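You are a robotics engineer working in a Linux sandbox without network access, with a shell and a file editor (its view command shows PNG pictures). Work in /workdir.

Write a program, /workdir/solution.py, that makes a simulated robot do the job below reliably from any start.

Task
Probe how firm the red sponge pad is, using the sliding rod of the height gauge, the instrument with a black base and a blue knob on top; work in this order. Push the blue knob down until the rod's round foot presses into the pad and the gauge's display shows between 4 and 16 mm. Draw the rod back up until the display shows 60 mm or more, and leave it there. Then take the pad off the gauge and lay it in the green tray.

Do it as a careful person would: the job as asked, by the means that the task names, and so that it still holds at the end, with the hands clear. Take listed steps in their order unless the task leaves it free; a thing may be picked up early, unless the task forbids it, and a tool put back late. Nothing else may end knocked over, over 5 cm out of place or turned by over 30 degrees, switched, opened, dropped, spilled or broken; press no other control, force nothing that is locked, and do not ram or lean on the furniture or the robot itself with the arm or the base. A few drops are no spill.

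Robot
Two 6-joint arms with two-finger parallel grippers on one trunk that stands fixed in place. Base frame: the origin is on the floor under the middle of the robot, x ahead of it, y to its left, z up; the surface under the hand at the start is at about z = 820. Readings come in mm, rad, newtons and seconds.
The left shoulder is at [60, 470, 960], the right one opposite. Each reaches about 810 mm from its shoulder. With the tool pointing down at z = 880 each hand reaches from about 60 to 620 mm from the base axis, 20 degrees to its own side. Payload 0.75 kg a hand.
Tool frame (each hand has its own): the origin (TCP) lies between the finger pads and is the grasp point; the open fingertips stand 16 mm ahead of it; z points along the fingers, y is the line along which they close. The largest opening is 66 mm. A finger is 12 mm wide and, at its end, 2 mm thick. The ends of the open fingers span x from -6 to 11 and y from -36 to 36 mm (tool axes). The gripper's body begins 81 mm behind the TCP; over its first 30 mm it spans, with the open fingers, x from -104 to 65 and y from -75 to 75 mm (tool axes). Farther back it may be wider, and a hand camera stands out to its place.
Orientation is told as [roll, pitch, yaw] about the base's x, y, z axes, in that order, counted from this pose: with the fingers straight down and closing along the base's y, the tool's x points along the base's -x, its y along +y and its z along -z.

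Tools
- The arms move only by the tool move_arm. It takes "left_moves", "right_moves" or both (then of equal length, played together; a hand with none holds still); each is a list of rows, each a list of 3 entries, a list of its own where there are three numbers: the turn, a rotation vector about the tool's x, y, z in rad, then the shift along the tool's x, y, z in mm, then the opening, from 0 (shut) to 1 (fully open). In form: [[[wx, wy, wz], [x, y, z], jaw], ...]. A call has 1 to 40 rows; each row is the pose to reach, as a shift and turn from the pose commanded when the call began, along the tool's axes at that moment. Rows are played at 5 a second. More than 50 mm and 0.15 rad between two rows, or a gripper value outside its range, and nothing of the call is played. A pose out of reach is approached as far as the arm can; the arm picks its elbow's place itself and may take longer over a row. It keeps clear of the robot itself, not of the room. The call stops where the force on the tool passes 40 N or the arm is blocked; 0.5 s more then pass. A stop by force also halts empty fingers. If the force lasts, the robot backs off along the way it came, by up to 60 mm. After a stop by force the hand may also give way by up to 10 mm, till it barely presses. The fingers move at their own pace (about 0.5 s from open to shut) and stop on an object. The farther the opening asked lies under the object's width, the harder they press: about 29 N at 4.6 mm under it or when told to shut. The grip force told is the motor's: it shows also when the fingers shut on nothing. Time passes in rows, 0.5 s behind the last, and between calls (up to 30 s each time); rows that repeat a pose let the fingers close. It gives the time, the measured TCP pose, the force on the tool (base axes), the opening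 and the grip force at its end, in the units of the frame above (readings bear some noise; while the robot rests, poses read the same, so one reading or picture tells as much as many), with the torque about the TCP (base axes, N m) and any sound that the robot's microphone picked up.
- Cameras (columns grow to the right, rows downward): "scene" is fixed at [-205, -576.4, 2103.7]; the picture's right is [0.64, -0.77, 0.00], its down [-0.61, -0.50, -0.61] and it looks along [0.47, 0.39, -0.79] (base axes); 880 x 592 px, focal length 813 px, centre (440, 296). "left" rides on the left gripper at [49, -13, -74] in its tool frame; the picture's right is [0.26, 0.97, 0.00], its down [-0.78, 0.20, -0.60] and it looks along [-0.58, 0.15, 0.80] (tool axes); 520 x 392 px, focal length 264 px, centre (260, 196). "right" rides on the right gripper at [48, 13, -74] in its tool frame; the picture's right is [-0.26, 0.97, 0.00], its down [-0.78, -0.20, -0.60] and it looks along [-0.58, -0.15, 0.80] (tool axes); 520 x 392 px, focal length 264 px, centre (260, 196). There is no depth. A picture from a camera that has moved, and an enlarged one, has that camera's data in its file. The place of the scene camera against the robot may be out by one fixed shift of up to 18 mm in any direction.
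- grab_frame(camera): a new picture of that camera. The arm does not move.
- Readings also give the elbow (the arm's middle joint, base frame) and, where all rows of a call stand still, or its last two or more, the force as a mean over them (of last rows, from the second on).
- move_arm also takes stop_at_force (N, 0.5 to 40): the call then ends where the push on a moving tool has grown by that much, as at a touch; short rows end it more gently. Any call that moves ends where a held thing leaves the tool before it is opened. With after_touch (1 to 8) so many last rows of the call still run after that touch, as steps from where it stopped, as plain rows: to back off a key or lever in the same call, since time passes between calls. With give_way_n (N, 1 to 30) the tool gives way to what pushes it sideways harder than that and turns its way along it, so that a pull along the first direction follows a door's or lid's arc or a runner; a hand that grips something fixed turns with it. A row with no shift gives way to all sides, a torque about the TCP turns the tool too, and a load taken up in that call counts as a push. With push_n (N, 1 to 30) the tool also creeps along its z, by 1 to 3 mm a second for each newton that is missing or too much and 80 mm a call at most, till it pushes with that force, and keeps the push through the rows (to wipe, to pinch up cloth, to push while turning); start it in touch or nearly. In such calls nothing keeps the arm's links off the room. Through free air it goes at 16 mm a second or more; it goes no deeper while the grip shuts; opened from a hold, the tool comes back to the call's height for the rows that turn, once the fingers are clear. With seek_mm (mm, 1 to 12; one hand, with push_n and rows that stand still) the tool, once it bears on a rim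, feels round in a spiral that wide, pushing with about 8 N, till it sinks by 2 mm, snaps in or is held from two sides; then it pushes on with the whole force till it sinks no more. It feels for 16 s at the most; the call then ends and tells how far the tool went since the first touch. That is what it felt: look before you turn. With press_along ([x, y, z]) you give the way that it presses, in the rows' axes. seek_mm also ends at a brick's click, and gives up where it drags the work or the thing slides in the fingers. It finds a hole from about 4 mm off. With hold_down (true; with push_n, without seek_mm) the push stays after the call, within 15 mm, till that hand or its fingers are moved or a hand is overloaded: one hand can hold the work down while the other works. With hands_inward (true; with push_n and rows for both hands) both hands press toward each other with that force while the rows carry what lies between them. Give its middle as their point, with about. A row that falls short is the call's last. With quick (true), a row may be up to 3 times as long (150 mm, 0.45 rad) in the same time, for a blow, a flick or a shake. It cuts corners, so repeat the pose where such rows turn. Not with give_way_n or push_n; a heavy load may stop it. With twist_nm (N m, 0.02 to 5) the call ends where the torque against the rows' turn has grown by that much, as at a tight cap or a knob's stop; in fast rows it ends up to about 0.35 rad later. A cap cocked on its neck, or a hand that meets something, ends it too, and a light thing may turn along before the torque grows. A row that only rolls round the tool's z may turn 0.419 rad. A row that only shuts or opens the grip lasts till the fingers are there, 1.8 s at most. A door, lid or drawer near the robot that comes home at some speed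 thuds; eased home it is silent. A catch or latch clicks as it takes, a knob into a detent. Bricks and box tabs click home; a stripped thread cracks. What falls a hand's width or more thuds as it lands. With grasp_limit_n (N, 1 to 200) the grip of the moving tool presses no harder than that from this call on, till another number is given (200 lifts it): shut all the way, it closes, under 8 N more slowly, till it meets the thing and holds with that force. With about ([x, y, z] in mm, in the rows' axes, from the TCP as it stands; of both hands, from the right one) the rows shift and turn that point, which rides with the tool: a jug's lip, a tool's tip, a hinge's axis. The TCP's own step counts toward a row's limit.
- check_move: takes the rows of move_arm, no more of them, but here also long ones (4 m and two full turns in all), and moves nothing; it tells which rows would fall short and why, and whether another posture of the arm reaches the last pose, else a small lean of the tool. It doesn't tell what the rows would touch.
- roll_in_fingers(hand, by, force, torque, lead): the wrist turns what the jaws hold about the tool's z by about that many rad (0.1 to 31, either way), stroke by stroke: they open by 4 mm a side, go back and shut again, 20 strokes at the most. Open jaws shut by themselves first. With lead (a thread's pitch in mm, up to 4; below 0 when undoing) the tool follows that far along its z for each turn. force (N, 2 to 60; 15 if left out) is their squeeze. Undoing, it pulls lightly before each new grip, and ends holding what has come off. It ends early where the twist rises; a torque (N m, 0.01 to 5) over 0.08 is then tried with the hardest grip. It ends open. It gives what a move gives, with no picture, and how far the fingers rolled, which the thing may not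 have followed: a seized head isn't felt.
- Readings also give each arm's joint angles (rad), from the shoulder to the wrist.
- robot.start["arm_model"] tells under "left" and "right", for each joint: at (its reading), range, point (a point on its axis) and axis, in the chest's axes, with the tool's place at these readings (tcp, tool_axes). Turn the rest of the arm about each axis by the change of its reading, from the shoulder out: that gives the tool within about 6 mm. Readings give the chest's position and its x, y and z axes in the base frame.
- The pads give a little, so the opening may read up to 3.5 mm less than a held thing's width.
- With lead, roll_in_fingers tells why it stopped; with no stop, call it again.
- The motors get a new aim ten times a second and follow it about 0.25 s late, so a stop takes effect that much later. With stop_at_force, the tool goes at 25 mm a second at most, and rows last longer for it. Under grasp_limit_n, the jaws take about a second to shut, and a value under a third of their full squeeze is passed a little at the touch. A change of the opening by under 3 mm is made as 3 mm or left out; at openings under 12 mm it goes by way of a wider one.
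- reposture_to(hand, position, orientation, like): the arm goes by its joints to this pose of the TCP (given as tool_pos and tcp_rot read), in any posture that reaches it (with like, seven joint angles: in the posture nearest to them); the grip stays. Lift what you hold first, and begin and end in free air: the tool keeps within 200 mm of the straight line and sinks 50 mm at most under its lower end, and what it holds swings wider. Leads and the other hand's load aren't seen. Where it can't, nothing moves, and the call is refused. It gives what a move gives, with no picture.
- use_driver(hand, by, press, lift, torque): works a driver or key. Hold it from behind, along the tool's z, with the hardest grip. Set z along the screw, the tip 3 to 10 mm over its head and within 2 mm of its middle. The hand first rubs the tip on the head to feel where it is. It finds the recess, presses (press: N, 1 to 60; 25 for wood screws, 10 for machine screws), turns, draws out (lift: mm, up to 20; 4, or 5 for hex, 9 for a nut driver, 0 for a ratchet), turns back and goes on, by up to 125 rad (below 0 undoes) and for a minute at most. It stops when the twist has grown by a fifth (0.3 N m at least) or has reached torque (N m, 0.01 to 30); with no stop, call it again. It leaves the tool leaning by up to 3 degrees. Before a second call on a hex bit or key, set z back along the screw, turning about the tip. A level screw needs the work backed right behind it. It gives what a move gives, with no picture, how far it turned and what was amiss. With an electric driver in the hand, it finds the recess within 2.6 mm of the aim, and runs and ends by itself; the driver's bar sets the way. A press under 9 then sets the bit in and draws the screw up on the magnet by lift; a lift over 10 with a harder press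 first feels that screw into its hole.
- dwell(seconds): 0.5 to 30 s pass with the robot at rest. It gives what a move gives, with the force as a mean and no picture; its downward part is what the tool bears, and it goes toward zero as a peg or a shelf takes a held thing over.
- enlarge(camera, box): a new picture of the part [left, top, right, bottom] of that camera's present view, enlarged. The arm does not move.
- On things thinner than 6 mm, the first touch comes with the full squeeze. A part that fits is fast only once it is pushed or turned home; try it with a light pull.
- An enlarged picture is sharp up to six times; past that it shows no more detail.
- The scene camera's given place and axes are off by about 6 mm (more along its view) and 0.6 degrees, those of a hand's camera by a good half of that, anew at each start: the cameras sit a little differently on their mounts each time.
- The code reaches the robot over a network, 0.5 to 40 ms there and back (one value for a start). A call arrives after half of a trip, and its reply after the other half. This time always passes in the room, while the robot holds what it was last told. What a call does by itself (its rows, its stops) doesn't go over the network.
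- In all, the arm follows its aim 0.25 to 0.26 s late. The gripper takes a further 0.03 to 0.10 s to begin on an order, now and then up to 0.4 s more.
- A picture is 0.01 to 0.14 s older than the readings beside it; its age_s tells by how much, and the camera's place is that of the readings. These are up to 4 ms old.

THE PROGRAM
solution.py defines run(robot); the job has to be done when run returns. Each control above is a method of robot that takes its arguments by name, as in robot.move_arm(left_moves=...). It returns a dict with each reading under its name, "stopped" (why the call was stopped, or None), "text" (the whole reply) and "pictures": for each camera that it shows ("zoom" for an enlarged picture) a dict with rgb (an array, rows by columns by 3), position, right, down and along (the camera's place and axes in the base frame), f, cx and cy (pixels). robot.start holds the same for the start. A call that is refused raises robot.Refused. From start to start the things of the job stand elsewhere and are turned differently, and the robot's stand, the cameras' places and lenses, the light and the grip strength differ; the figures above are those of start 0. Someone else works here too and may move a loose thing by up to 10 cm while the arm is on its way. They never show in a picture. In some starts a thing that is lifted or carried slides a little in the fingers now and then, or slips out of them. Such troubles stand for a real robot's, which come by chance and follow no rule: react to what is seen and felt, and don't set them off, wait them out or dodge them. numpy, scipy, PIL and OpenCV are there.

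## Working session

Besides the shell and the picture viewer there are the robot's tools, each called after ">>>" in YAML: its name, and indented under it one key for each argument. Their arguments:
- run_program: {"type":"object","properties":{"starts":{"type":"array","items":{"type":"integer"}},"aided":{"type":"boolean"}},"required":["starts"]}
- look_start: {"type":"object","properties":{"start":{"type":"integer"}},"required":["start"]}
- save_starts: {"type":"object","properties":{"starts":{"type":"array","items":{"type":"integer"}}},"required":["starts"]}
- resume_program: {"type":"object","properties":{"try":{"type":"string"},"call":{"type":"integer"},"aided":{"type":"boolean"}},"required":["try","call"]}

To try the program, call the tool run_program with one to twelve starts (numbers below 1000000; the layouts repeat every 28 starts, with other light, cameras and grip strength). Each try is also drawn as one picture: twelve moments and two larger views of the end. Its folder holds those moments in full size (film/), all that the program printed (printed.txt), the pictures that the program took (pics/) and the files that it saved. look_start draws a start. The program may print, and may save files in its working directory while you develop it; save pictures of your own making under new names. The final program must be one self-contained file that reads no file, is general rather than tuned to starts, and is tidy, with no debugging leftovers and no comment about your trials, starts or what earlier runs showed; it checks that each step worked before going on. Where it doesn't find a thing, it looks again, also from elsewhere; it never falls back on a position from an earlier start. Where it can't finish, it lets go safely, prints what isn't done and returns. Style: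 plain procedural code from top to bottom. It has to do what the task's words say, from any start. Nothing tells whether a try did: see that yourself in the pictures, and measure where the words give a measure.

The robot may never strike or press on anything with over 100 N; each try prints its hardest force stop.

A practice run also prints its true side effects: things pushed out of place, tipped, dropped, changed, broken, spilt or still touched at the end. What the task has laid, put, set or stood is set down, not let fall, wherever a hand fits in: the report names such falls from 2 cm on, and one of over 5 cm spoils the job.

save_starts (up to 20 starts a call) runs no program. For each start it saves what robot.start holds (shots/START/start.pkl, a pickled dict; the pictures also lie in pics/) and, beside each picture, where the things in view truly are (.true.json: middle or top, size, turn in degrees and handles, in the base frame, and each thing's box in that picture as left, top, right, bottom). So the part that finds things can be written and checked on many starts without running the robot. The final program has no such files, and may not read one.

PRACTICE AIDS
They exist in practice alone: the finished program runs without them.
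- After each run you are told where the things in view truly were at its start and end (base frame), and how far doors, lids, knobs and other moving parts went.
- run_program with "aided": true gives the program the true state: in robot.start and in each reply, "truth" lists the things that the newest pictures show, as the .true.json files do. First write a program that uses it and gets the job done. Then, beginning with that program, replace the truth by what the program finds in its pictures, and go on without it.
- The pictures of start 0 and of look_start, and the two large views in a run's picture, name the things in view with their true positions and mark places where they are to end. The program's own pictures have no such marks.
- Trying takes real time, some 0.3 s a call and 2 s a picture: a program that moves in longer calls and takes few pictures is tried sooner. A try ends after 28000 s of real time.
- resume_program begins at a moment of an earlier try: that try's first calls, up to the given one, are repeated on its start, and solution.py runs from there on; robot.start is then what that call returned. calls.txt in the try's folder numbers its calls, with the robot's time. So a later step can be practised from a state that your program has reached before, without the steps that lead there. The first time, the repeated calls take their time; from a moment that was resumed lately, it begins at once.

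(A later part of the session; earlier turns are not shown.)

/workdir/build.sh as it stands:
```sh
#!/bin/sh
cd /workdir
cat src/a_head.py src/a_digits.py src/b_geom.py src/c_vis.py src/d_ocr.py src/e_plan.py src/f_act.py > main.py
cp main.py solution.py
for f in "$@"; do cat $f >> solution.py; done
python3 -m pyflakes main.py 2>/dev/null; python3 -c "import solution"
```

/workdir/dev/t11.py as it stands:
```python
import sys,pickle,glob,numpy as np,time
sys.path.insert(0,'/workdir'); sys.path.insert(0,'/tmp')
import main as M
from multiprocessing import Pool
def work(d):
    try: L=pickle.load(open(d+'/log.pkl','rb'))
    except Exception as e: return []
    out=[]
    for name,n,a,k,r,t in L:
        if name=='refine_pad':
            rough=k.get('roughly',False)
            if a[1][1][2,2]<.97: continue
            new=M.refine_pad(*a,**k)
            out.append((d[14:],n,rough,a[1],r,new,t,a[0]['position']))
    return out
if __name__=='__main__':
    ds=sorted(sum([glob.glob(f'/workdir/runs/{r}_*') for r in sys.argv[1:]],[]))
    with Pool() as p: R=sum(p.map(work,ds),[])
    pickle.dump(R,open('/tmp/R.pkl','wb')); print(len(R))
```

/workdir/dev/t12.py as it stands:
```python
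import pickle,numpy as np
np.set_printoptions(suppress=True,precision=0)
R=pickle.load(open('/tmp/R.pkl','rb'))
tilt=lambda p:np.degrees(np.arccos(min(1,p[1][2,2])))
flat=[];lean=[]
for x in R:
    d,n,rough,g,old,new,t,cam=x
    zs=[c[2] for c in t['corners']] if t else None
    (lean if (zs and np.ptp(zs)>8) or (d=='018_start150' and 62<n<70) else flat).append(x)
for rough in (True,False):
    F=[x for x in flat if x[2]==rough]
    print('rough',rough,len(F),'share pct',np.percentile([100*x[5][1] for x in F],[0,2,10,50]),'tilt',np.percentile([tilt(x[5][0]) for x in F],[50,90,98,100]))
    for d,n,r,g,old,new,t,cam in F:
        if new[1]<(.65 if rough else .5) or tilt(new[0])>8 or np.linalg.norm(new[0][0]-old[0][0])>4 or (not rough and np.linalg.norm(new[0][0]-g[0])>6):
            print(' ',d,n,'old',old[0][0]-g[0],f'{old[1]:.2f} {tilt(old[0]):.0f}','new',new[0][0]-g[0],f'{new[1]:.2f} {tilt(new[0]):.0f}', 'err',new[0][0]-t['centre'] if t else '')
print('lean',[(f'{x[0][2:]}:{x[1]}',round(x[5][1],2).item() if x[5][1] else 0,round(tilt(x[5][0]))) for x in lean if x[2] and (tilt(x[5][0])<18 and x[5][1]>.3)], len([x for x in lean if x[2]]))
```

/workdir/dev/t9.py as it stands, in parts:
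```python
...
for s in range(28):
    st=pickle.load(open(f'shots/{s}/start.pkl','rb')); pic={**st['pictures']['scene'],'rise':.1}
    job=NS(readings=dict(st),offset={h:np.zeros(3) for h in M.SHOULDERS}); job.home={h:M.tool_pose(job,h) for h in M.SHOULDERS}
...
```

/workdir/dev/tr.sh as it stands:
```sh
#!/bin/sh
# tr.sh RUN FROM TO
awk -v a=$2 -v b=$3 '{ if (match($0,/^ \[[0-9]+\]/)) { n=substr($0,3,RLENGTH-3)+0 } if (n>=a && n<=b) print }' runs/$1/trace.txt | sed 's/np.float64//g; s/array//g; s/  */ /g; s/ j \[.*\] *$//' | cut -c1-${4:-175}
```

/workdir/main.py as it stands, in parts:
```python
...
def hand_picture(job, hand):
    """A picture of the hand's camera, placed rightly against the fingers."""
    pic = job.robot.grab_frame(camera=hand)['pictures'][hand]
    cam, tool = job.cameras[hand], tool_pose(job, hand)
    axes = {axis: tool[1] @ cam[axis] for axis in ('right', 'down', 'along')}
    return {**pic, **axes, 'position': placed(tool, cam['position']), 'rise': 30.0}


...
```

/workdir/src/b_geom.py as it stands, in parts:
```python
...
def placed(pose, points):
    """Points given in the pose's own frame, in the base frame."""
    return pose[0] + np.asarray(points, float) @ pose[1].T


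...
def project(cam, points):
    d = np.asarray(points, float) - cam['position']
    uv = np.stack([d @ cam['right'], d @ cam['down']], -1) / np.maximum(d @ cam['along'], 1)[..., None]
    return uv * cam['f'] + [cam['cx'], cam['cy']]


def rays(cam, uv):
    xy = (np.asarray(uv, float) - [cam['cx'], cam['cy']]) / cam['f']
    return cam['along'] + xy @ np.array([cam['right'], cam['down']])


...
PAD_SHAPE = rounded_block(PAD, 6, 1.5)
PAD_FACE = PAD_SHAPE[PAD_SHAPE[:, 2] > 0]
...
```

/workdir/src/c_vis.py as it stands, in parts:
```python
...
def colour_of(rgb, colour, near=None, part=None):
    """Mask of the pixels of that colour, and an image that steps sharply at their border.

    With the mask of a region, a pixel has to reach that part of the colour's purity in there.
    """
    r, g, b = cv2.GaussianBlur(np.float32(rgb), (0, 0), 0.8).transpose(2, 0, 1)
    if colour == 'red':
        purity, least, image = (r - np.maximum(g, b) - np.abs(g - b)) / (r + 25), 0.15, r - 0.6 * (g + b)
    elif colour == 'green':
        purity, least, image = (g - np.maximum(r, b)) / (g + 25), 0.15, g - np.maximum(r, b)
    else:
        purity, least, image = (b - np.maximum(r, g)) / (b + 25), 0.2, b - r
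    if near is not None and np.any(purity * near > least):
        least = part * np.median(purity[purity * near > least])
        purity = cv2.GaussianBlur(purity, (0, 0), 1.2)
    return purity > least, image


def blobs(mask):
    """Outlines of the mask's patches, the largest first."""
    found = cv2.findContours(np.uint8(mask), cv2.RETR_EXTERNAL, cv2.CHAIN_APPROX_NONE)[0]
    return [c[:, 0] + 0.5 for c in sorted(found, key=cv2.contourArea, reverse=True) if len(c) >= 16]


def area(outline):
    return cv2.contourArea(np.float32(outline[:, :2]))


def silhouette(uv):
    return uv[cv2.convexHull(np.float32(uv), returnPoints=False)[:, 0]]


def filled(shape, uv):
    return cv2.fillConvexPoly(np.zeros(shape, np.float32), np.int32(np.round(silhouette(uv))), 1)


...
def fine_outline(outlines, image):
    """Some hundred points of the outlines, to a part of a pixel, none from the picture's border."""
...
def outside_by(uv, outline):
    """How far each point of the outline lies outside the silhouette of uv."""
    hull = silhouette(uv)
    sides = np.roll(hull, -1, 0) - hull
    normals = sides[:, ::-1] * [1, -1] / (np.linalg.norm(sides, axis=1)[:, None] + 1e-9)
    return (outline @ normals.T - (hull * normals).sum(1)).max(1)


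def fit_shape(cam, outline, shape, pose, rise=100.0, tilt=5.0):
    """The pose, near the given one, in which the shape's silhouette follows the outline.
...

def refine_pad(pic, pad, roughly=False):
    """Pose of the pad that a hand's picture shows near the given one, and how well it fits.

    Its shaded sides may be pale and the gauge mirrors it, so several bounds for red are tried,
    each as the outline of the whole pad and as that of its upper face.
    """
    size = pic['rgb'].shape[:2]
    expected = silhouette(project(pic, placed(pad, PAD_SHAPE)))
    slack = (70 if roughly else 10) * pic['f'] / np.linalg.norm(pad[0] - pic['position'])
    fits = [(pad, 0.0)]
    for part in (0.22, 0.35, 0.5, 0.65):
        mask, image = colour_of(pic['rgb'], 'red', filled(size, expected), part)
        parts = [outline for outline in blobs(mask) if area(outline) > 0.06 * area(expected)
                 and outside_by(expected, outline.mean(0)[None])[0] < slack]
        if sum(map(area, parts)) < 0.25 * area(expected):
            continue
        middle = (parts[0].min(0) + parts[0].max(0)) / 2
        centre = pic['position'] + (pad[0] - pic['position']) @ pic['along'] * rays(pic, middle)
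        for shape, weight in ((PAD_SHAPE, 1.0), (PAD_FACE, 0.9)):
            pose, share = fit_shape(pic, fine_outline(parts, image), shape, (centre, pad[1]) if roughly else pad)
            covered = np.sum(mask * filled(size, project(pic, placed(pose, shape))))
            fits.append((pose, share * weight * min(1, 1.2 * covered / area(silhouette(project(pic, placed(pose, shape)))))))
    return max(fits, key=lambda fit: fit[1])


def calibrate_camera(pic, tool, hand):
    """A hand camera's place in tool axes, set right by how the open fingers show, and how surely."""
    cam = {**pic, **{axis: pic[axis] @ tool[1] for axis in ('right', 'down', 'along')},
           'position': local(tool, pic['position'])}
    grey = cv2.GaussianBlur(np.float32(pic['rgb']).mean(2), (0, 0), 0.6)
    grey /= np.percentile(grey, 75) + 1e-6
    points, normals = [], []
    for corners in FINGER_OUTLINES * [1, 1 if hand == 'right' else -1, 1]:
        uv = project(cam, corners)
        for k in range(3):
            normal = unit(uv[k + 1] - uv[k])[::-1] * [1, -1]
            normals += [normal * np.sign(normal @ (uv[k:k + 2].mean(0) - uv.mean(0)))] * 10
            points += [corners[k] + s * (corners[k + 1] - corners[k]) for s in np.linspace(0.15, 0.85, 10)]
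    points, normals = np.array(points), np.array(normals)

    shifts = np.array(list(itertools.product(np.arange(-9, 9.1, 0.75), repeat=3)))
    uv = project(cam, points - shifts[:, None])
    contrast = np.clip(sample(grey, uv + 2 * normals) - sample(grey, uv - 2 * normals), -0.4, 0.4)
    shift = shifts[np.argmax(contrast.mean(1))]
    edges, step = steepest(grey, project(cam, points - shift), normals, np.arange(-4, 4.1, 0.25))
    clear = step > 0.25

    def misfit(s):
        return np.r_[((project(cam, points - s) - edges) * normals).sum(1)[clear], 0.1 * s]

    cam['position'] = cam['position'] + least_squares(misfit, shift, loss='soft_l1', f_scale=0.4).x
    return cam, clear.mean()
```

```bash
cd /workdir && python3 dev/fits.py 3 019_start11:8 019_start2:8 019_start5:9,11,13 018_start40073:41; dev/tr.sh 019_start5 3 18 | cut -c1-140
```

```text
 [3] t=3.9 r to [ 449.9 -305. 946.8] err [-1. -0.6 0.7] [0.4 0.1 0.2] F [1.3, -1.6, 5.6] w 66.0 0.1
 [4] pad [ 497.3 -198. 855.5] [-16.7 26.8 -12.5] [ 1.2 2.9 93.1] 1.0 TRUE [513.0, -210.0, 868.0] [867.0, 869.0, 869.0, 869.0]
 rests [ 514. -224.7 868. ] [ 0. -0. 90.]
 [5] t=6.9 r to [ 300.3 -470.2 1158.2] err [ 0.1 3.5 -5.8] [ 0.5 0.2 -0. ] F [-9.5, 1.6, -10.8] w 66.0 0.1
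 [6] gauge (([ 532.9, -224.2, 820. ]), (-0.5))
 [6] find green (([372.1, 111.2, 840. ]), (156.8)) 0.98
 [6] find red (([ 522.1, -231.6, 848. ]), (89.5)) 0.83
 [6] find red (([ 514.1, -224.8, 868. ]), (89.9)) 0.83
 pinch ((17.3251803180839), 'right', (([-29. , 13. , -4.5]), (-45.0), 40))
 [7] t=9.6 r to [ 409.9 -301.5 984.3] err [ 1.9 -2.6 5.9] [-0.7 -0. -0.2] F [2.2, -0.8, 6.7] w 66.0 0.1
 [8] t=10.6 r to [ 433.2 -278.2 934.3] err [-0.8 -0.5 -0.7] [ 0. -0.3 0.2] F [-0.7, -2.1, 3.8] w 66.0 0.0
 [9] pad [ 499.6 -195.3 858. ] [2.3 2.7 2.4] [ 0.7 2.5 93.4] 1.0 TRUE [513.0, -210.0, 868.0] [867.0, 869.0, 869.0, 869.0]
 rests [ 514. -224.7 868. ] [ 0. -0. 90.]
 pinch ((17.3251803180839), 'right', (([-29. , 13. , -4.5]), (-45.0), 40))
 [10] t=12.5 r to [ 457.6 -259.3 910.6] err [-4.4 -1.1 -7.1] [ 0.2 1. -0.5] F [-12.4, -4.4, 2.4] w 66.0 0.0
 [11] pad [ 485.2 -202.2 863. ] [-14.4 -6.9 5. ] [-2. 5.1 89.6] 0.63 TRUE [513.0, -210.0, 868.0] [867.0, 869.0, 869.0, 869.0]
 [12] t=13.5 r to [ 466.9 -248.8 890.6] err [-0.2 0.2 0.5] [-0.1 0.2 0.2] F [-10.9, -5.4, 3.0] w 66.0 0.1
 [13] pad [ 486.4 -200.9 863.1] [-13.2 -5.6 5.1] [-1.4 4.9 89.9] 0.53 TRUE [513.0, -210.0, 868.0] [867.0, 869.0, 869.0, 869.0]
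 [14] t=14.7 r to [ 473.5 -241.3 876.6] err [ 1. -0.6 0.4] [0. 0. 0.2] F [-11.8, -6.7, 4.6] w 66.0 0.1
 [15] t=15.6 r to [ 482.8 -230.9 873.6] err [-0.1 -0.3 -0.1] [-0. -0.1 -0.3] F [-10.3, -5.4, 4.0] w 66.0 0.0
 touch None
 [16] t=17.3 r to [ 486.8 -229.4 873.3] err [0. 0. 0.] [0. 0. 0.] F [-8.7, -3.0, 6.4] w 66.0 0.1
 [17] t=19.0 r to [ 486.8 -229.4 873.3] err [0.4 0.7 0.1] [-0. -0.5 0.3] F [-4.5, -1.8, 6.6] w 48.6 1.2
 [18] t=21.2 r to [ 487.2 -228.7 873.4] err [-0.2 0.6 -0.2] [0.3 0.2 0.1] F [-5.9, -1.7, 5.9] w 32.3 2.3
 [18] hold right offset [-14.4 29.4 -10. ] TRUE [513.0, -210.0, 868.0] [867.0, 869.0, 869.0, 869.0]
```

View /tmp/m.png

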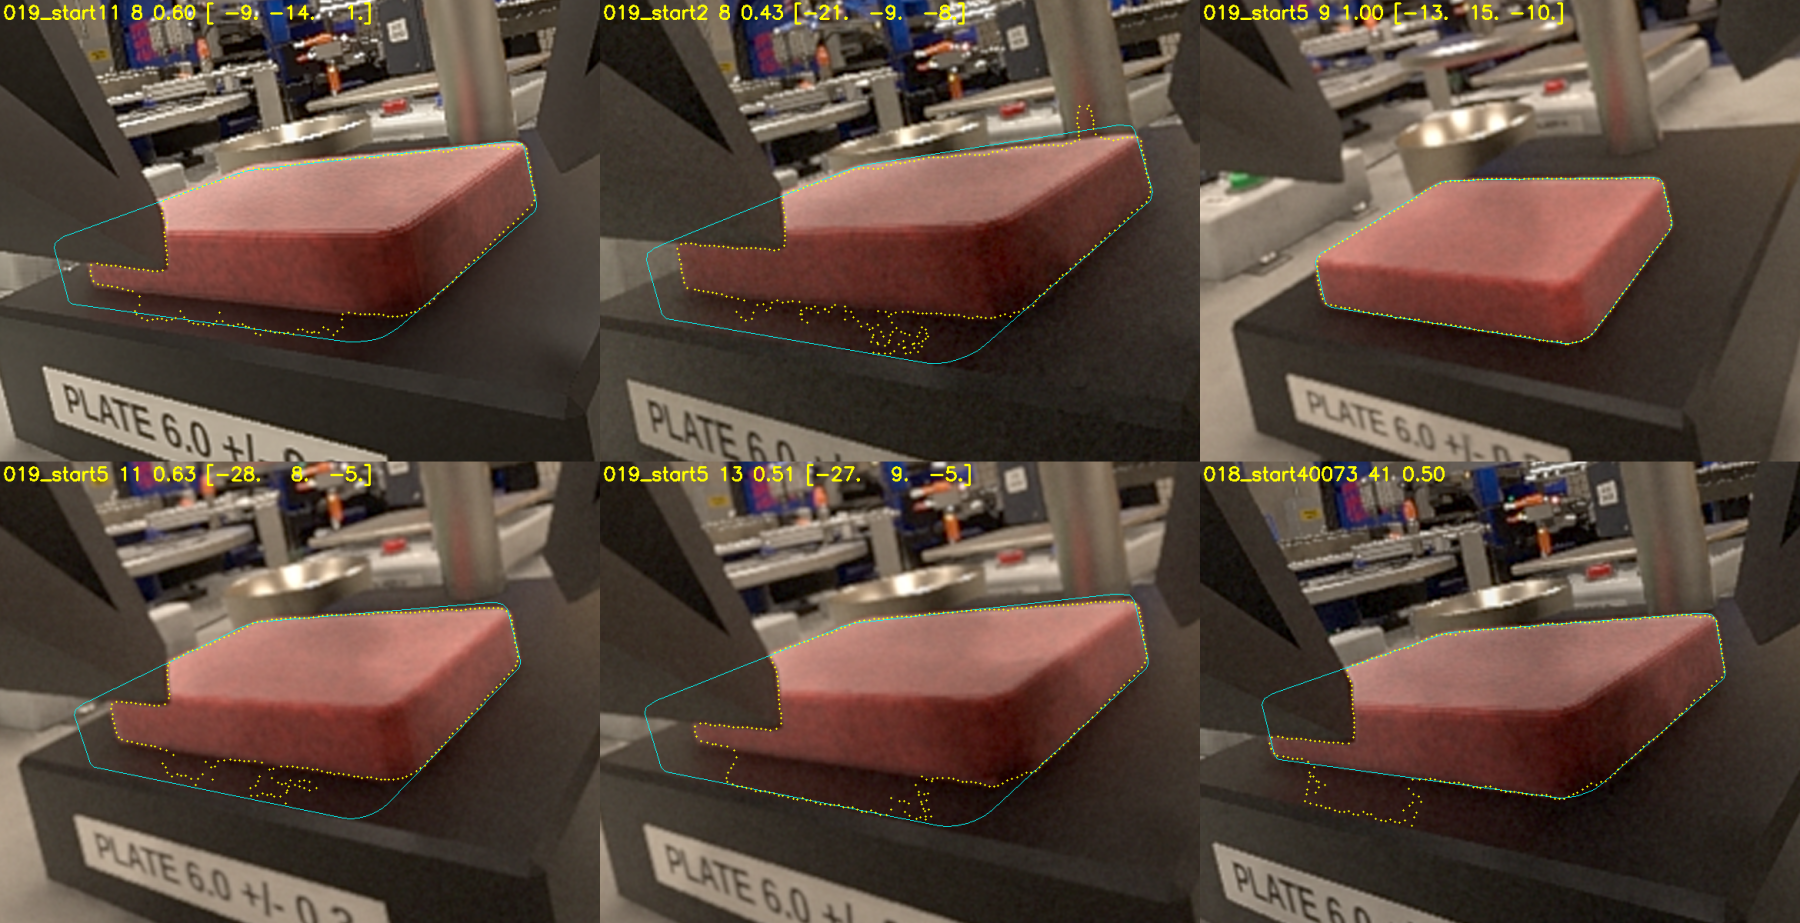

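```bash
cd /workdir && python3 - <<'E'
p='src/c_vis.py'; s=open(p).read()
s=s.replace('''    With the mask of a region, a pixel has to reach that part of the colour's purity in there.
''','''    With the mask of a region, a pixel has to reach that part of the colour's strength in there.
''')
s=s.replace('''        least = part * np.median(purity[purity * near > least])
        purity = cv2.GaussianBlur(purity, (0, 0), 1.2)
    return''','''        strength = purity * np.sqrt(np.max([r, g, b], axis=0))
        return cv2.GaussianBlur(strength, (0, 0), 1.2) > part * np.median(strength[purity * near > least]), image
    return''')
s=s.replace('''            covered = np.sum(mask * filled(size, project(pic, placed(pose, shape))))
            fits.append((pose, share * weight * min(1, 1.2 * covered / area(silhouette(project(pic, placed(pose, shape)))))))
''','''            region = filled(size, project(pic, placed(pose, shape)))
            fits.append((pose, weight * share * min(1, 1.2 * np.sum(mask * region) / (region.sum() + 1))))
''')
s=s.replace("for part in (0.22, 0.35, 0.5, 0.65):","for part in (0.15, 0.28, 0.45, 0.62):")
open(p,'w').write(s)
E
./build.sh src/z_debug.py; OMP_NUM_THREADS=1 python3 dev/t11.py 016 017 018 019; python3 dev/t12.py
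```

```text
354
rough True 121 share pct [71. 82. 85. 99.] tilt [ 2.  5. 13. 91.]
  017_start8 80 old [-29.   6.  45.] 0.77 18 new [-6. 10. 32.] 1.00 90 err [-2. 23.  6.]
  017_start8 97 old [-32.  19.  44.] 0.70 13 new [-29.  20.  44.] 0.71 18 err [-27.  17.  23.]
  017_start8 101 old [ 28. -13. -28.] 0.65 24 new [ 26. -15. -31.] 0.84 91 err [-3.  0. -8.]
  019_start0 108 old [ 2.  3. -2.] 0.89 1 new [ 20.  17. -14.] 0.89 5 err [ 23.   8. -18.]
  019_start13 109 old [-3. -0.  1.] 0.90 3 new [ 18.  10. -12.] 0.88 3 err [ 30.  -1. -17.]
  019_start25 58 old [ 24. -15. -15.] 0.86 7 new [ 16. -27.  -7.] 0.90 6 err [  2.  -7. -12.]
  019_start25 75 old [ 10.  21. -13.] 0.85 5 new [-1. -3.  2.] 0.86 5 err [ -2.  -8. -14.]
  019_start25 131 old [ 10.  21. -13.] 0.85 5 new [-1. -2.  1.] 0.85 5 err [ -2.  -7. -15.]
  019_start27 158 old [ 8.  1. -5.] 0.85 4 new [-2. -2.  2.] 0.90 1 err [-0.  3.  2.]
  019_start5 201 old [-1.  5.  2.] 0.86 3 new [  6. -10.  -7.] 0.85 2 err [  8. -18. -13.]
  019_start8 150 old [-2. -1.  2.] 0.83 1 new [ -9. -15.  10.] 0.83 4 err [-2.  9. -2.]
rough False 183 share pct [65. 74. 81. 87.] tilt [2. 5. 6. 6.]
  017_start11 8 old [-12.  -4.  -0.] 0.55 2 new [-1. -0. -1.] 0.81 1 err [  2. -11.   0.]
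  017_start2 8 old [-12.  -3.   1.] 0.45 6 new [-2.  1.  1.] 0.68 4 err [-10.  -6.  -9.]
  017_start5 11 old [-14.  -7.   5.] 0.62 5 new [ 1. -0.  2.] 0.90 3 err [-13.  15.  -8.]
  017_start5 13 old [-14.  -6.   5.] 0.44 6 new [1. 1. 3.] 0.75 3 err [-12.  16.  -7.]
  019_start11 8 old [-12.  -4.  -0.] 0.60 2 new [-1. -0. -1.] 0.78 1 err [  2. -11.   1.]
  019_start2 8 old [-13.  -3.   2.] 0.43 6 new [-2.  1.  1.] 0.65 3 err [-10.  -6.  -9.]
  019_start2 52 old [-2.  0. -0.] 0.82 2 new [ 5.  9. -4.] 0.81 4 err [ 8. 16. -7.]
  019_start20 153 old [-1. -2.  5.] 0.88 4 new [-1. -2.  6.] 0.89 4 err [ -0.   6. -10.]
  019_start20 193 old [-5. -3.  8.] 0.81 4 new [-16.  -9.  15.] 0.82 2 err [-1. -1. -0.]
  019_start20 195 old [-0. -0.  1.] 0.79 4 new [-10.  -5.   7.] 0.81 2 err [-1. -0. -0.]
  019_start25 67 old [ 8. 17. -8.] 0.79 5 new [-0. -0.  1.] 0.83 6 err [ -0.  -6. -12.]
  019_start25 89 old [ 7. 17. -7.] 0.79 5 new [-1. -0.  1.] 0.83 6 err [ -0.  -5. -12.]
  019_start25 101 old [ 8. 17. -8.] 0.80 5 new [-1. -1.  2.] 0.83 6 err [ -0.  -6. -12.]
  019_start25 123 old [ 8. 17. -8.] 0.79 5 new [-0. -1.  1.] 0.82 6 err [ -0.  -5. -12.]
  019_start27 113 old [16.  2. -7.] 0.80 1 new [-2. -1.  1.] 0.89 1 err [0. 4. 1.]
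  019_start27 160 old [-4. -2.  2.] 0.86 2 new [-10.  -3.   6.] 0.90 1 err [-1.  2.  2.]
  019_start27 162 old [ 6. -4. -1.] 0.84 2 new [-6. -1.  3.] 0.86 1 err [-0.  2.  1.]
  019_start5 11 old [-14.  -7.   5.] 0.63 5 new [ 1. -0.  2.] 0.90 3 err [-13.  15.  -8.]
  019_start5 13 old [-13.  -6.   5.] 0.53 5 new [2. 1. 2.] 0.80 3 err [-11.  16.  -8.]
  019_start5 181 old [ 4. -6. -2.] 0.83 3 new [ 4. -5. -2.] 0.83 3 err [  4. -11.  -7.]
  019_start5 183 old [-2.  3.  1.] 0.77 1 new [-5.  9.  5.] 0.78 2 err [-0. -2. -3.]
  019_start8 55 old [ 6. 11. -5.] 0.77 1 new [-2. -1. -0.] 0.79 3 err [-5. 10.  2.]
  019_start8 101 old [ -9. -17.   9.] 0.76 4 new [-10. -18.  10.] 0.77 4 err [-2.  6. -1.]
  019_start8 152 old [ -8. -15.   7.] 0.81 4 new [ -8. -16.   8.] 0.78 4 err [-3.  7. -2.]
lean [('7_start20:93', 0.44, 6), ('7_start20:102', 0.44, 6), ('9_start5:157', 0.83, 16)] 50
```

```bash
cd /workdir && python3 dev/fits.py 3 019_start0:108 019_start13:109 019_start5:201 019_start2:52 019_start8:150,101
```

```text
(no output)
```

View /tmp/m.png

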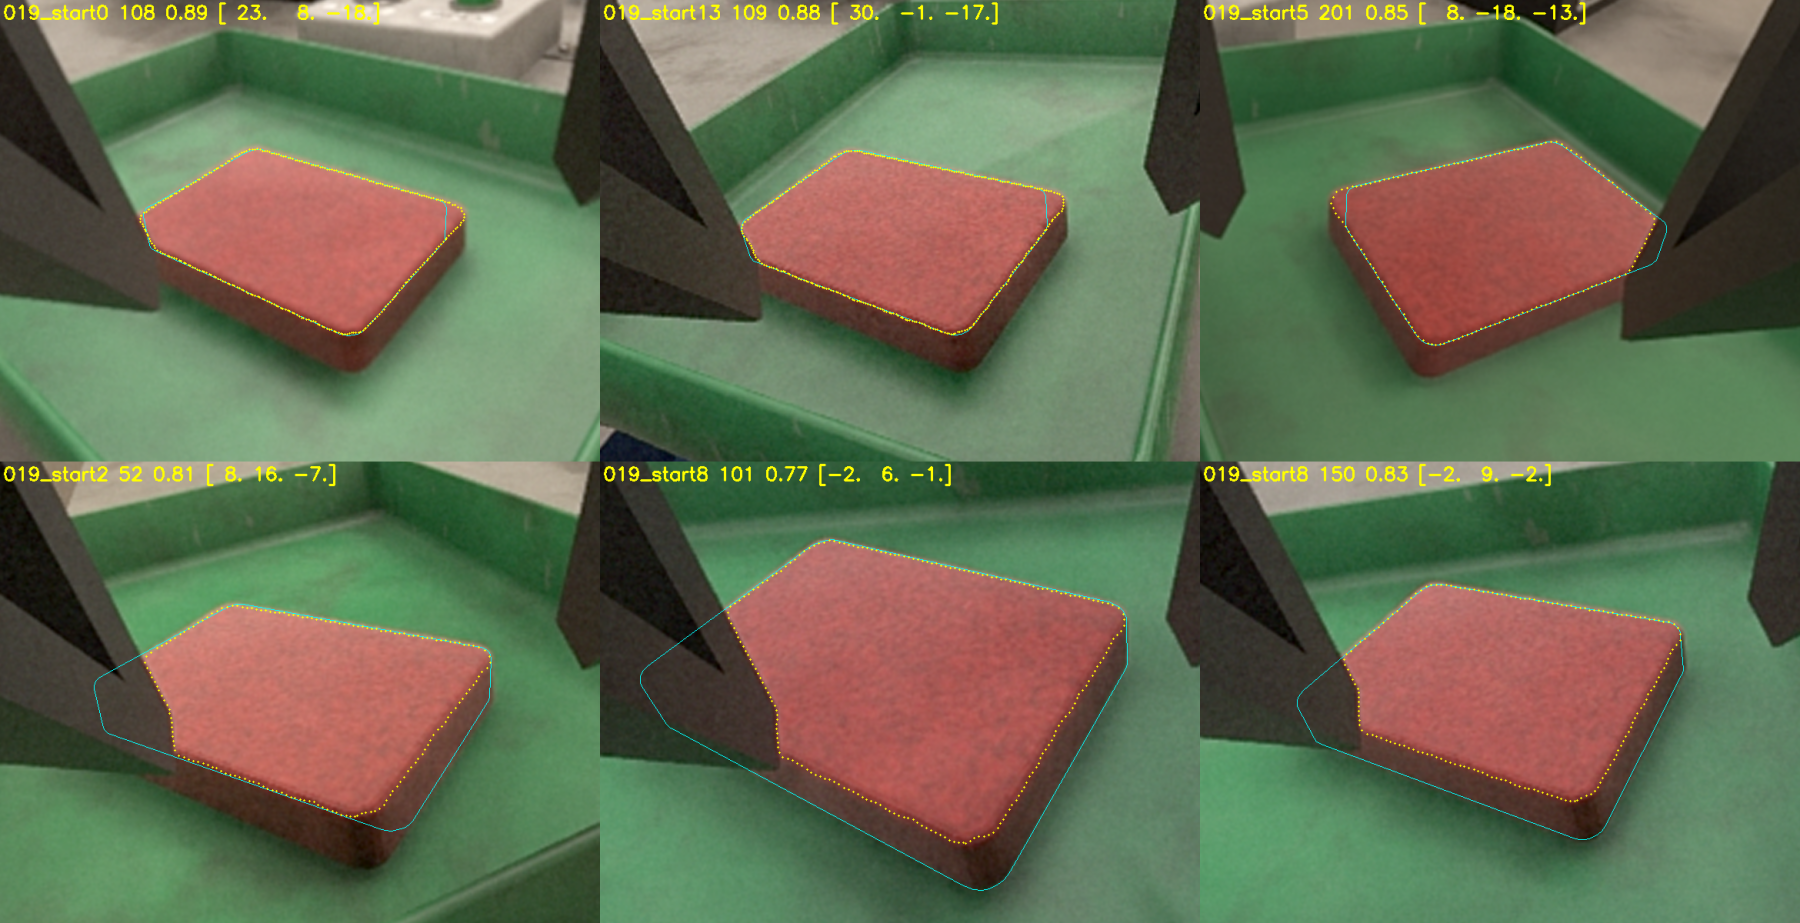

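```bash
cd /workdir && python3 - <<'E'
p='src/c_vis.py'; s=open(p).read()
a=s.index('def refine_pad'); b=s.index('def calibrate_camera')
s=s[:a]+'''def refine_pad(pic, pad, on_gauge, roughly=False):
    """Pose of the pad that a hand's picture shows near the given one, and how well it fits.

    The gauge's base mirrors the pad, so red is judged strictly there. Elsewhere its shaded sides
    are pale, so red is judged loosely, or only the upper face is taken.
    """
    size = pic['rgb'].shape[:2]
    expected = silhouette(project(pic, placed(pad, PAD_SHAPE)))
    slack = (70 if roughly else 10) * pic['f'] / np.linalg.norm(pad[0] - pic['position'])
    fits = [(pad, 0.0)]
    for part, shape in ([(0.35, PAD_SHAPE), (0.5, PAD_SHAPE), (0.62, PAD_SHAPE)] if on_gauge else
                        [(0.1, PAD_SHAPE), (0.2, PAD_SHAPE), (0.62, PAD_FACE)]):
        mask, image = colour_of(pic['rgb'], 'red', filled(size, expected), part)
        parts = [outline for outline in blobs(mask) if area(outline) > 0.06 * area(expected)
                 and outside_by(expected, outline.mean(0)[None])[0] < slack]
        if sum(map(area, parts)) > 0.25 * area(expected):
            middle = (parts[0].min(0) + parts[0].max(0)) / 2
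            centre = pic['position'] + (pad[0] - pic['position']) @ pic['along'] * rays(pic, middle)
            pose, share = fit_shape(pic, fine_outline(parts, image), shape, (centre, pad[1]) if roughly else pad)
            region = filled(size, project(pic, placed(pose, shape)))
            fits.append((pose, share * min(1, 1.2 * np.sum(mask * region) / (region.sum() + 1))))
    return max(fits, key=lambda fit: fit[1])


'''+s[b:]
open(p,'w').write(s)
p='dev/t11.py'; s=open(p).read()
s=s.replace("new=M.refine_pad(*a,**k)","new=M.refine_pad(*a[:2],a[2] if len(a)>2 else (a[1][0][0]>470 and a[1][0][1]<-120 and a[1][0][2]>848),**k)")
open(p,'w').write(s)
p='dev/fits.py'; s=open(p).read()
s=s.replace("M.refine_pad(*a,**k)","M.refine_pad(*a[:2],a[2] if len(a)>2 else (a[1][0][0]>470 and a[1][0][1]<-120 and a[1][0][2]>848),**k)")
open(p,'w').write(s)
E
./build.sh; OMP_NUM_THREADS=1 python3 dev/t11.py 016 017 018 019; python3 dev/t12.py
```

```text
354
rough True 121 share pct [ 71.  85.  93. 100.] tilt [ 2.  5. 13. 90.]
  017_start8 80 old [-29.   6.  45.] 0.77 18 new [-7. 10. 32.] 0.99 90 err [-2. 23.  6.]
  017_start8 97 old [-32.  19.  44.] 0.70 13 new [-30.  20.  44.] 0.71 18 err [-27.  17.  23.]
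  017_start8 101 old [ 28. -13. -28.] 0.65 24 new [ 19. -27. -20.] 0.81 89 err [-11. -12.   4.]
  019_start20 151 old [ -6.   9. -14.] 0.82 3 new [ -4.  11. -11.] 0.88 5 err [  2.  11. -13.]
  019_start20 191 old [ 14.  10. -13.] 0.89 4 new [-4.  1. -1.] 0.95 2 err [-3. -1. -3.]
  019_start25 58 old [ 24. -15. -15.] 0.86 7 new [ 16. -27.  -7.] 1.00 5 err [  2.  -7. -13.]
  019_start25 75 old [ 10.  21. -13.] 0.85 5 new [-1. -2.  1.] 0.95 5 err [ -2.  -7. -15.]
  019_start25 109 old [ 10.  20. -12.] 0.91 5 new [-0. -2.  1.] 0.96 5 err [ -2.  -6. -15.]
  019_start25 131 old [ 10.  21. -13.] 0.85 5 new [-1. -2.  1.] 0.95 5 err [ -2.  -7. -15.]
  019_start25 141 old [ 10.  21. -14.] 0.89 4 new [-1. -2. -0.] 0.96 5 err [ -2.  -7. -15.]
  019_start27 158 old [ 8.  1. -5.] 0.85 4 new [-1. -2.  1.] 1.00 1 err [0. 3. 2.]
  019_start8 99 old [  9.  10. -13.] 0.93 1 new [ 2. -5. -3.] 0.96 4 err [-0.  9. -1.]
  019_start8 150 old [-2. -1.  2.] 0.83 1 new [ -9. -15.  10.] 0.92 4 err [-2.  9. -2.]
rough False 183 share pct [65. 78. 83. 91.] tilt [2. 5. 6. 6.]
  017_start11 8 old [-12.  -4.  -0.] 0.55 2 new [-1. -0. -1.] 0.81 1 err [  2. -11.   0.]
  017_start2 8 old [-12.  -3.   1.] 0.45 6 new [-2.  1.  1.] 0.68 4 err [-10.  -6.  -9.]
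  017_start5 11 old [-14.  -7.   5.] 0.62 5 new [ 0. -0.  2.] 0.90 3 err [-13.  15.  -8.]
  017_start5 13 old [-14.  -6.   5.] 0.44 6 new [1. 1. 3.] 0.75 3 err [-12.  16.  -7.]
  019_start11 8 old [-12.  -4.  -0.] 0.60 2 new [-1. -0. -1.] 0.78 1 err [  2. -11.   1.]
  019_start2 8 old [-13.  -3.   2.] 0.43 6 new [-2.  1.  1.] 0.65 3 err [-10.  -6.  -9.]
  019_start20 193 old [-5. -3.  8.] 0.81 4 new [-16.  -9.  15.] 0.91 2 err [-1. -1. -1.]
  019_start20 195 old [-0. -0.  1.] 0.79 4 new [-10.  -5.   7.] 0.90 2 err [-1. -0. -0.]
  019_start25 67 old [ 8. 17. -8.] 0.79 5 new [-0. -0.  1.] 0.92 6 err [ -0.  -6. -12.]
  019_start25 89 old [ 7. 17. -7.] 0.79 5 new [-1. -0.  1.] 0.92 6 err [ -0.  -5. -12.]
  019_start25 101 old [ 8. 17. -8.] 0.80 5 new [-1. -1.  1.] 0.92 6 err [ -0.  -5. -12.]
  019_start25 123 old [ 8. 17. -8.] 0.79 5 new [-0. -1.  1.] 0.92 6 err [ -0.  -5. -12.]
  019_start27 113 old [16.  2. -7.] 0.80 1 new [-2. -1.  1.] 0.99 1 err [0. 4. 1.]
  019_start27 160 old [-4. -2.  2.] 0.86 2 new [-10.  -3.   5.] 1.00 1 err [-0.  2.  1.]
  019_start27 162 old [ 6. -4. -1.] 0.84 2 new [-6. -1.  3.] 0.96 1 err [-0.  2.  1.]
  019_start5 11 old [-14.  -7.   5.] 0.63 5 new [ 1. -0.  2.] 0.90 3 err [-13.  15.  -8.]
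  019_start5 13 old [-13.  -6.   5.] 0.53 5 new [2. 1. 2.] 0.81 3 err [-11.  16.  -8.]
  019_start5 181 old [ 4. -6. -2.] 0.83 3 new [-0.  3.  3.] 0.91 2 err [-0. -2. -2.]
  019_start5 183 old [-2.  3.  1.] 0.77 1 new [-5.  9.  5.] 0.87 2 err [-0. -2. -3.]
  019_start8 55 old [ 6. 11. -5.] 0.77 1 new [-1. -1. -0.] 0.88 3 err [-4. 11.  1.]
  019_start8 101 old [ -9. -17.   9.] 0.76 4 new [ -9. -17.   9.] 0.85 4 err [-2.  7. -2.]
  019_start8 152 old [ -8. -15.   7.] 0.81 4 new [ -8. -15.   7.] 0.86 4 err [-3.  8. -2.]
lean [('7_start20:93', 0.44, 6), ('7_start20:102', 0.43, 6)] 50
```

```bash
cd /workdir && python3 - <<'E'
import pickle,numpy as np,cv2,main as M
T=[]
for s in (1,3,8,17,21,27):
    st=pickle.load(open(f'shots/{s}/start.pkl','rb')); pic=st['pictures']['scene']
    X,Y=np.meshgrid(np.arange(700,150,-1.2),np.arange(480,-480,-1.6),indexing='ij')
    uv=M.project(pic,np.stack([X,Y,0*X+820],-1))
    im=cv2.remap(pic['rgb'],np.float32(uv-.5),None,cv2.INTER_LINEAR); im=np.uint8(255*(im/255.)**.7)
    for x in (200,300,400,470,500): cv2.line(im,(0,int((700-x)/1.2)),(im.shape[1],int((700-x)/1.2)),(255,255,0),1); cv2.putText(im,str(x),(2,int((700-x)/1.2)),0,.4,(255,255,0))
    T.append(im)
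cv2.imwrite('/tmp/m.png',np.vstack([np.hstack(T[:3]),np.hstack(T[3:])])[...,::-1])
E
```

```text
(no output)
```

View /tmp/m.png

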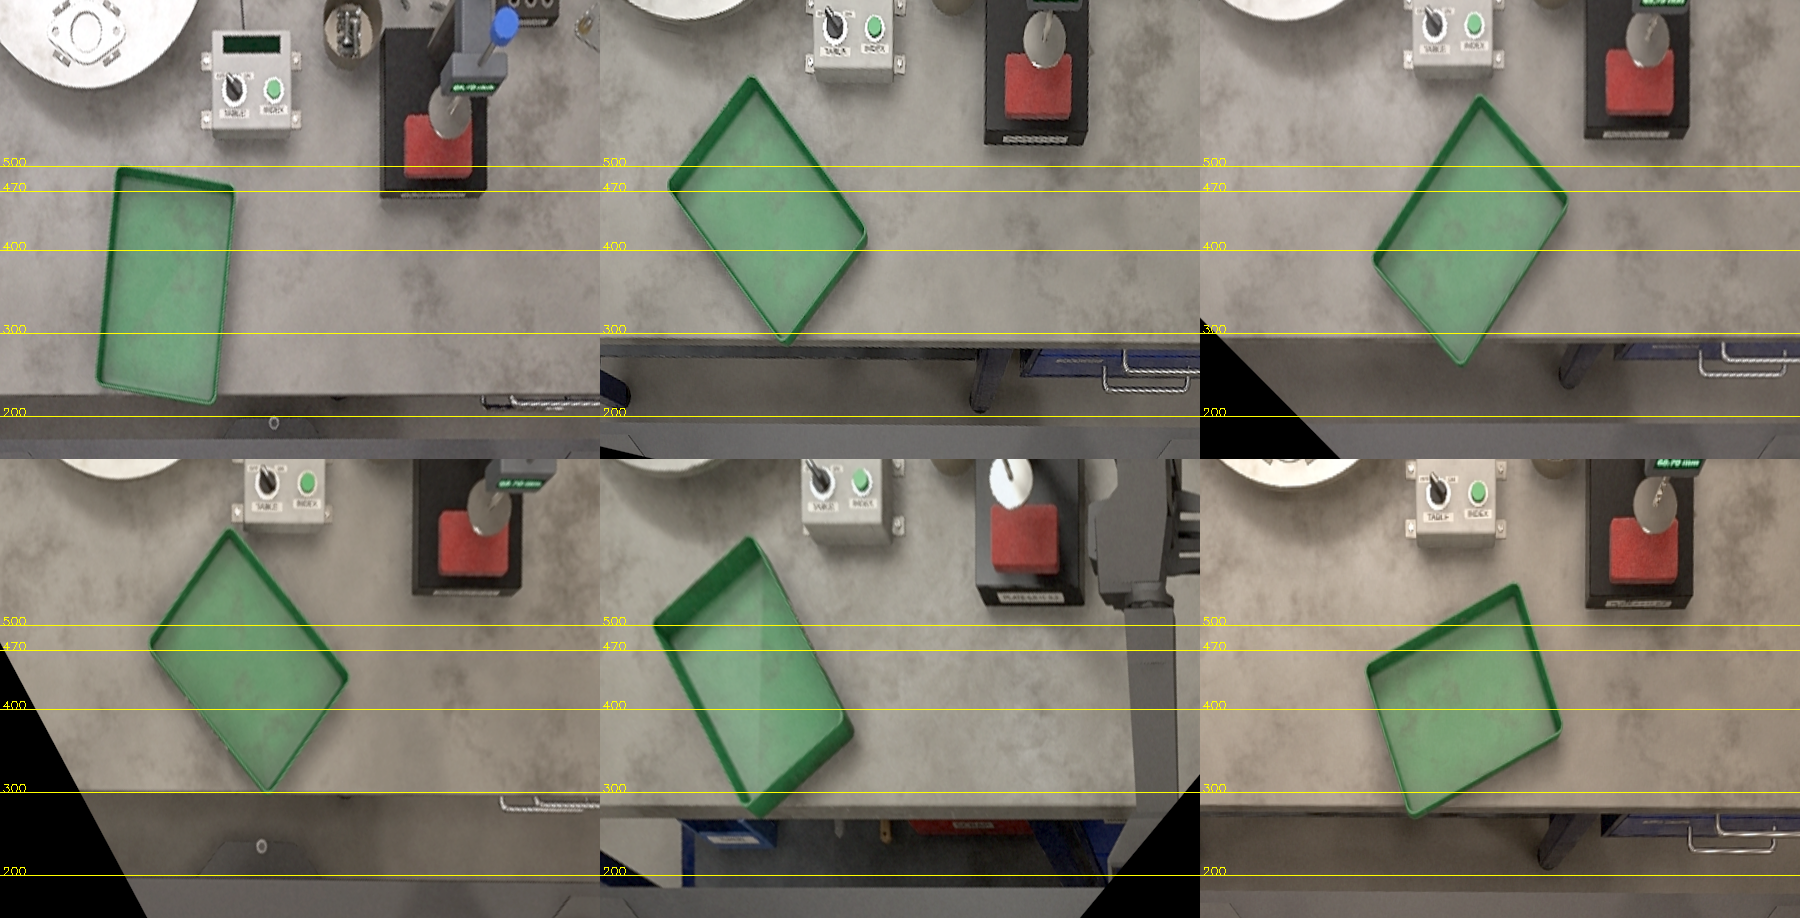

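```bash
cd /workdir && ls && cat build.sh && wc -l src/*.py && cat src/a_head.py src/b_geom.py
```

```text
build.sh
dev
main.py
pics
runs
shots
solution.py
src
src_bak_017
start0
summ.py
#!/bin/sh
cd /workdir
cat src/a_head.py src/a_digits.py src/b_geom.py src/c_vis.py src/d_ocr.py src/e_plan.py src/f_act.py > main.py
cp main.py solution.py
for f in "$@"; do cat $f >> solution.py; done
python3 -m pyflakes main.py 2>/dev/null; python3 -c "import solution"
   20 src/a_digits.py
   56 src/a_head.py
   85 src/b_geom.py
  220 src/c_vis.py
   51 src/d_ocr.py
  160 src/e_plan.py
  456 src/f_act.py
   62 src/z_debug.py
 1110 total
"""Probe the red sponge pad with the height gauge, then lay the pad in the green tray.

Lengths are in mm and angles in degrees. A pose is a pair (position, 3x3 matrix of axes).
The scene camera tells roughly where things are; the hands' own cameras guide the last stretch.
"""
import itertools
import re
from types import SimpleNamespace

import cv2
import numpy as np
from scipy.ndimage import map_coordinates
from scipy.optimize import least_squares
from scipy.spatial.transform import Rotation

TABLE_Z = 820.0
UP = np.array([0.0, 0.0, 1.0])

# The pad and the tray, each about its own middle. A box is its lowest and its highest corner.
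PAD = np.array([99.0, 67.0, 16.0])
TRAY = np.array([260.0, 190.0, 40.0])
TRAY_INSIDE, TRAY_FLOOR = np.array([122.0, 87.0]), 3.0
TRAY_BOXES = np.array([
    [[122, -95, -20], [130, 95, 20]], [[-130, -95, -20], [-122, 95, 20]],
    [[-130, 87, -20], [130, 95, 20]], [[-130, -95, -20], [130, -87, 20]]])

# The gauge, from the table under its rod, with x from the display to the column.
KNOB = np.array([28.0, 28.0, 17.0])
KNOB_AT_ZERO, ROD_TRAVEL = 259.3, 70.0
DISPLAY = np.array([-15.0, 0.0, 215.0])
PAD_SEAT = np.array([-20.0, 0.0, 48.0])
GAUGE_BOXES = np.array([
    [[-68, -80, 0], [122, 80, 40]], [[-30, -30, 100], [30, 30, 120]], [[-15, -36, 188], [15, 36, 242]],
    [[-14, -14, 120], [14, 14, 340]], [[15, -25, 40], [115, 25, 280]]])

# The robot. The fingers' outlines and the balls that fill half an open hand are in tool axes.
SHOULDERS = {'right': np.array([60.0, -470.0, 960.0]), 'left': np.array([60.0, 470.0, 960.0])}
ARM_LINK, WRIST_REACH = 303.0, 585.0
WRIST = np.array([0.0, 0.0, -200.0])
FINGERTIP = np.array([3.5, 0.0, 16.5])
FINGER_OUTLINES = np.array([
    [[15.4, -33, -5.7], [8.6, -33, 16.5], [-1.7, -33, 16.5], [-5.5, -33, -1.2]],
    [[14.2, 33, 1.7], [8.8, 33, 16.6], [-1.6, 33, 16.7], [-3.3, 33, -4.0]]])
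HAND_BALLS = np.array([
    [3.5, 33, 12, 5], [4, 35, -4, 9], [5, 38, -25, 12], [5, 42, -52, 16], [0, 55, -96, 22],
    [0, 15, -100, 35], [47, 13, -84, 20], [-55, 0, -106, 26], [-92, 10, -97, 14], [0, 0, -170, 45]])

# The pad is as wide as the open jaws, so it is pinched across a corner.
PINCH_DEPTH, PINCH_HEIGHT, PINCH_JAW = 29.0, -4.5, 0.5
LEAST_HOLD = 0.8  # newtons
OVERHANG = 86.0  # how far the pinched pad reaches beyond the fingertips
# Places on the fingertips' way to a pinch, as distances behind it and above it.
HOVER, FIRST_LOOK, CLOSE_LOOKS, LAST_STRETCH = (95, 120), (62, 70), [(36, 42), (22, 22)], [(12, 8), (-2, 5)]
# Heights of the carried pad under the gauge's foot and elsewhere, and its way in front of the gauge.
UNDER_FOOT_Z, CARRY_Z = TABLE_Z + 76, TABLE_Z + 145
GATE = np.array([-140.0, 0.0, 100.0])

# ---------------------------------------------------------------- geometry

def unit(v):
    return np.asarray(v, float) / np.linalg.norm(v)


def turn(axis, degrees):
    return Rotation.from_euler(axis, degrees, degrees=True).as_matrix()


def heading(v):
    return np.degrees(np.arctan2(v[1], v[0]))


def pointing(azimuth, dip):
    """Axes of a tool that points to the azimuth, dip degrees below level, camera underneath."""
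    return turn('z', azimuth) @ turn('y', dip + 90)


def ahead_of(axes):
    """The level direction in which such a tool points."""
    return unit(np.cross(axes[:, 1], UP))


def placed(pose, points):
    """Points given in the pose's own frame, in the base frame."""
    return pose[0] + np.asarray(points, float) @ pose[1].T


def local(pose, points):
    """Points given in the base frame, in the pose's own frame."""
    return (points - pose[0]) @ pose[1]


def is_level(pose):
    return pose[1][2, 2] > np.cos(np.radians(12))


def is_same_place(pose, other):
    """Whether two poses of a thing whose ends are alike agree."""
    return np.linalg.norm(pose[0] - other[0]) < 8 and abs(pose[1][:, 0] @ other[1][:, 1]) < 0.08


def project(cam, points):
    d = np.asarray(points, float) - cam['position']
    uv = np.stack([d @ cam['right'], d @ cam['down']], -1) / np.maximum(d @ cam['along'], 1)[..., None]
    return uv * cam['f'] + [cam['cx'], cam['cy']]


def rays(cam, uv):
    xy = (np.asarray(uv, float) - [cam['cx'], cam['cy']]) / cam['f']
    return cam['along'] + xy @ np.array([cam['right'], cam['down']])


def cast(cam, uv, z):
    """The points at height z that the pixels show."""
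    d = rays(cam, uv)
    return cam['position'] + d * (z - cam['position'][2]) / d[..., 2:]


def within_reach(point):
    return min(np.linalg.norm(point - shoulder) for shoulder in SHOULDERS.values()) < 830


def rounded_block(size, corner, edge=0.0):
    """Points that span a block with rounded corners and edges."""
    points = []
    for signs in itertools.product((1, -1), repeat=3):
        for a, b in itertools.product(np.linspace(0, np.pi / 2, 7), np.linspace(0, np.pi / 2, 3)):
            r = corner - edge + edge * np.cos(b)
            bulge = [r * np.cos(a), r * np.sin(a), edge * np.sin(b)]
            points.append((size / 2 - [corner, corner, edge] + bulge) * signs)
    return np.unique(np.round(points, 3), axis=0)


PAD_SHAPE = rounded_block(PAD, 6, 1.5)
PAD_FACE = PAD_SHAPE[PAD_SHAPE[:, 2] > 0]
TRAY_SHAPE = rounded_block(TRAY, 14)
KNOB_SHAPE = rounded_block(KNOB, KNOB[0] / 2)



def underside(pad):
    return placed(pad, PAD_SHAPE)[:, 2].min()
```

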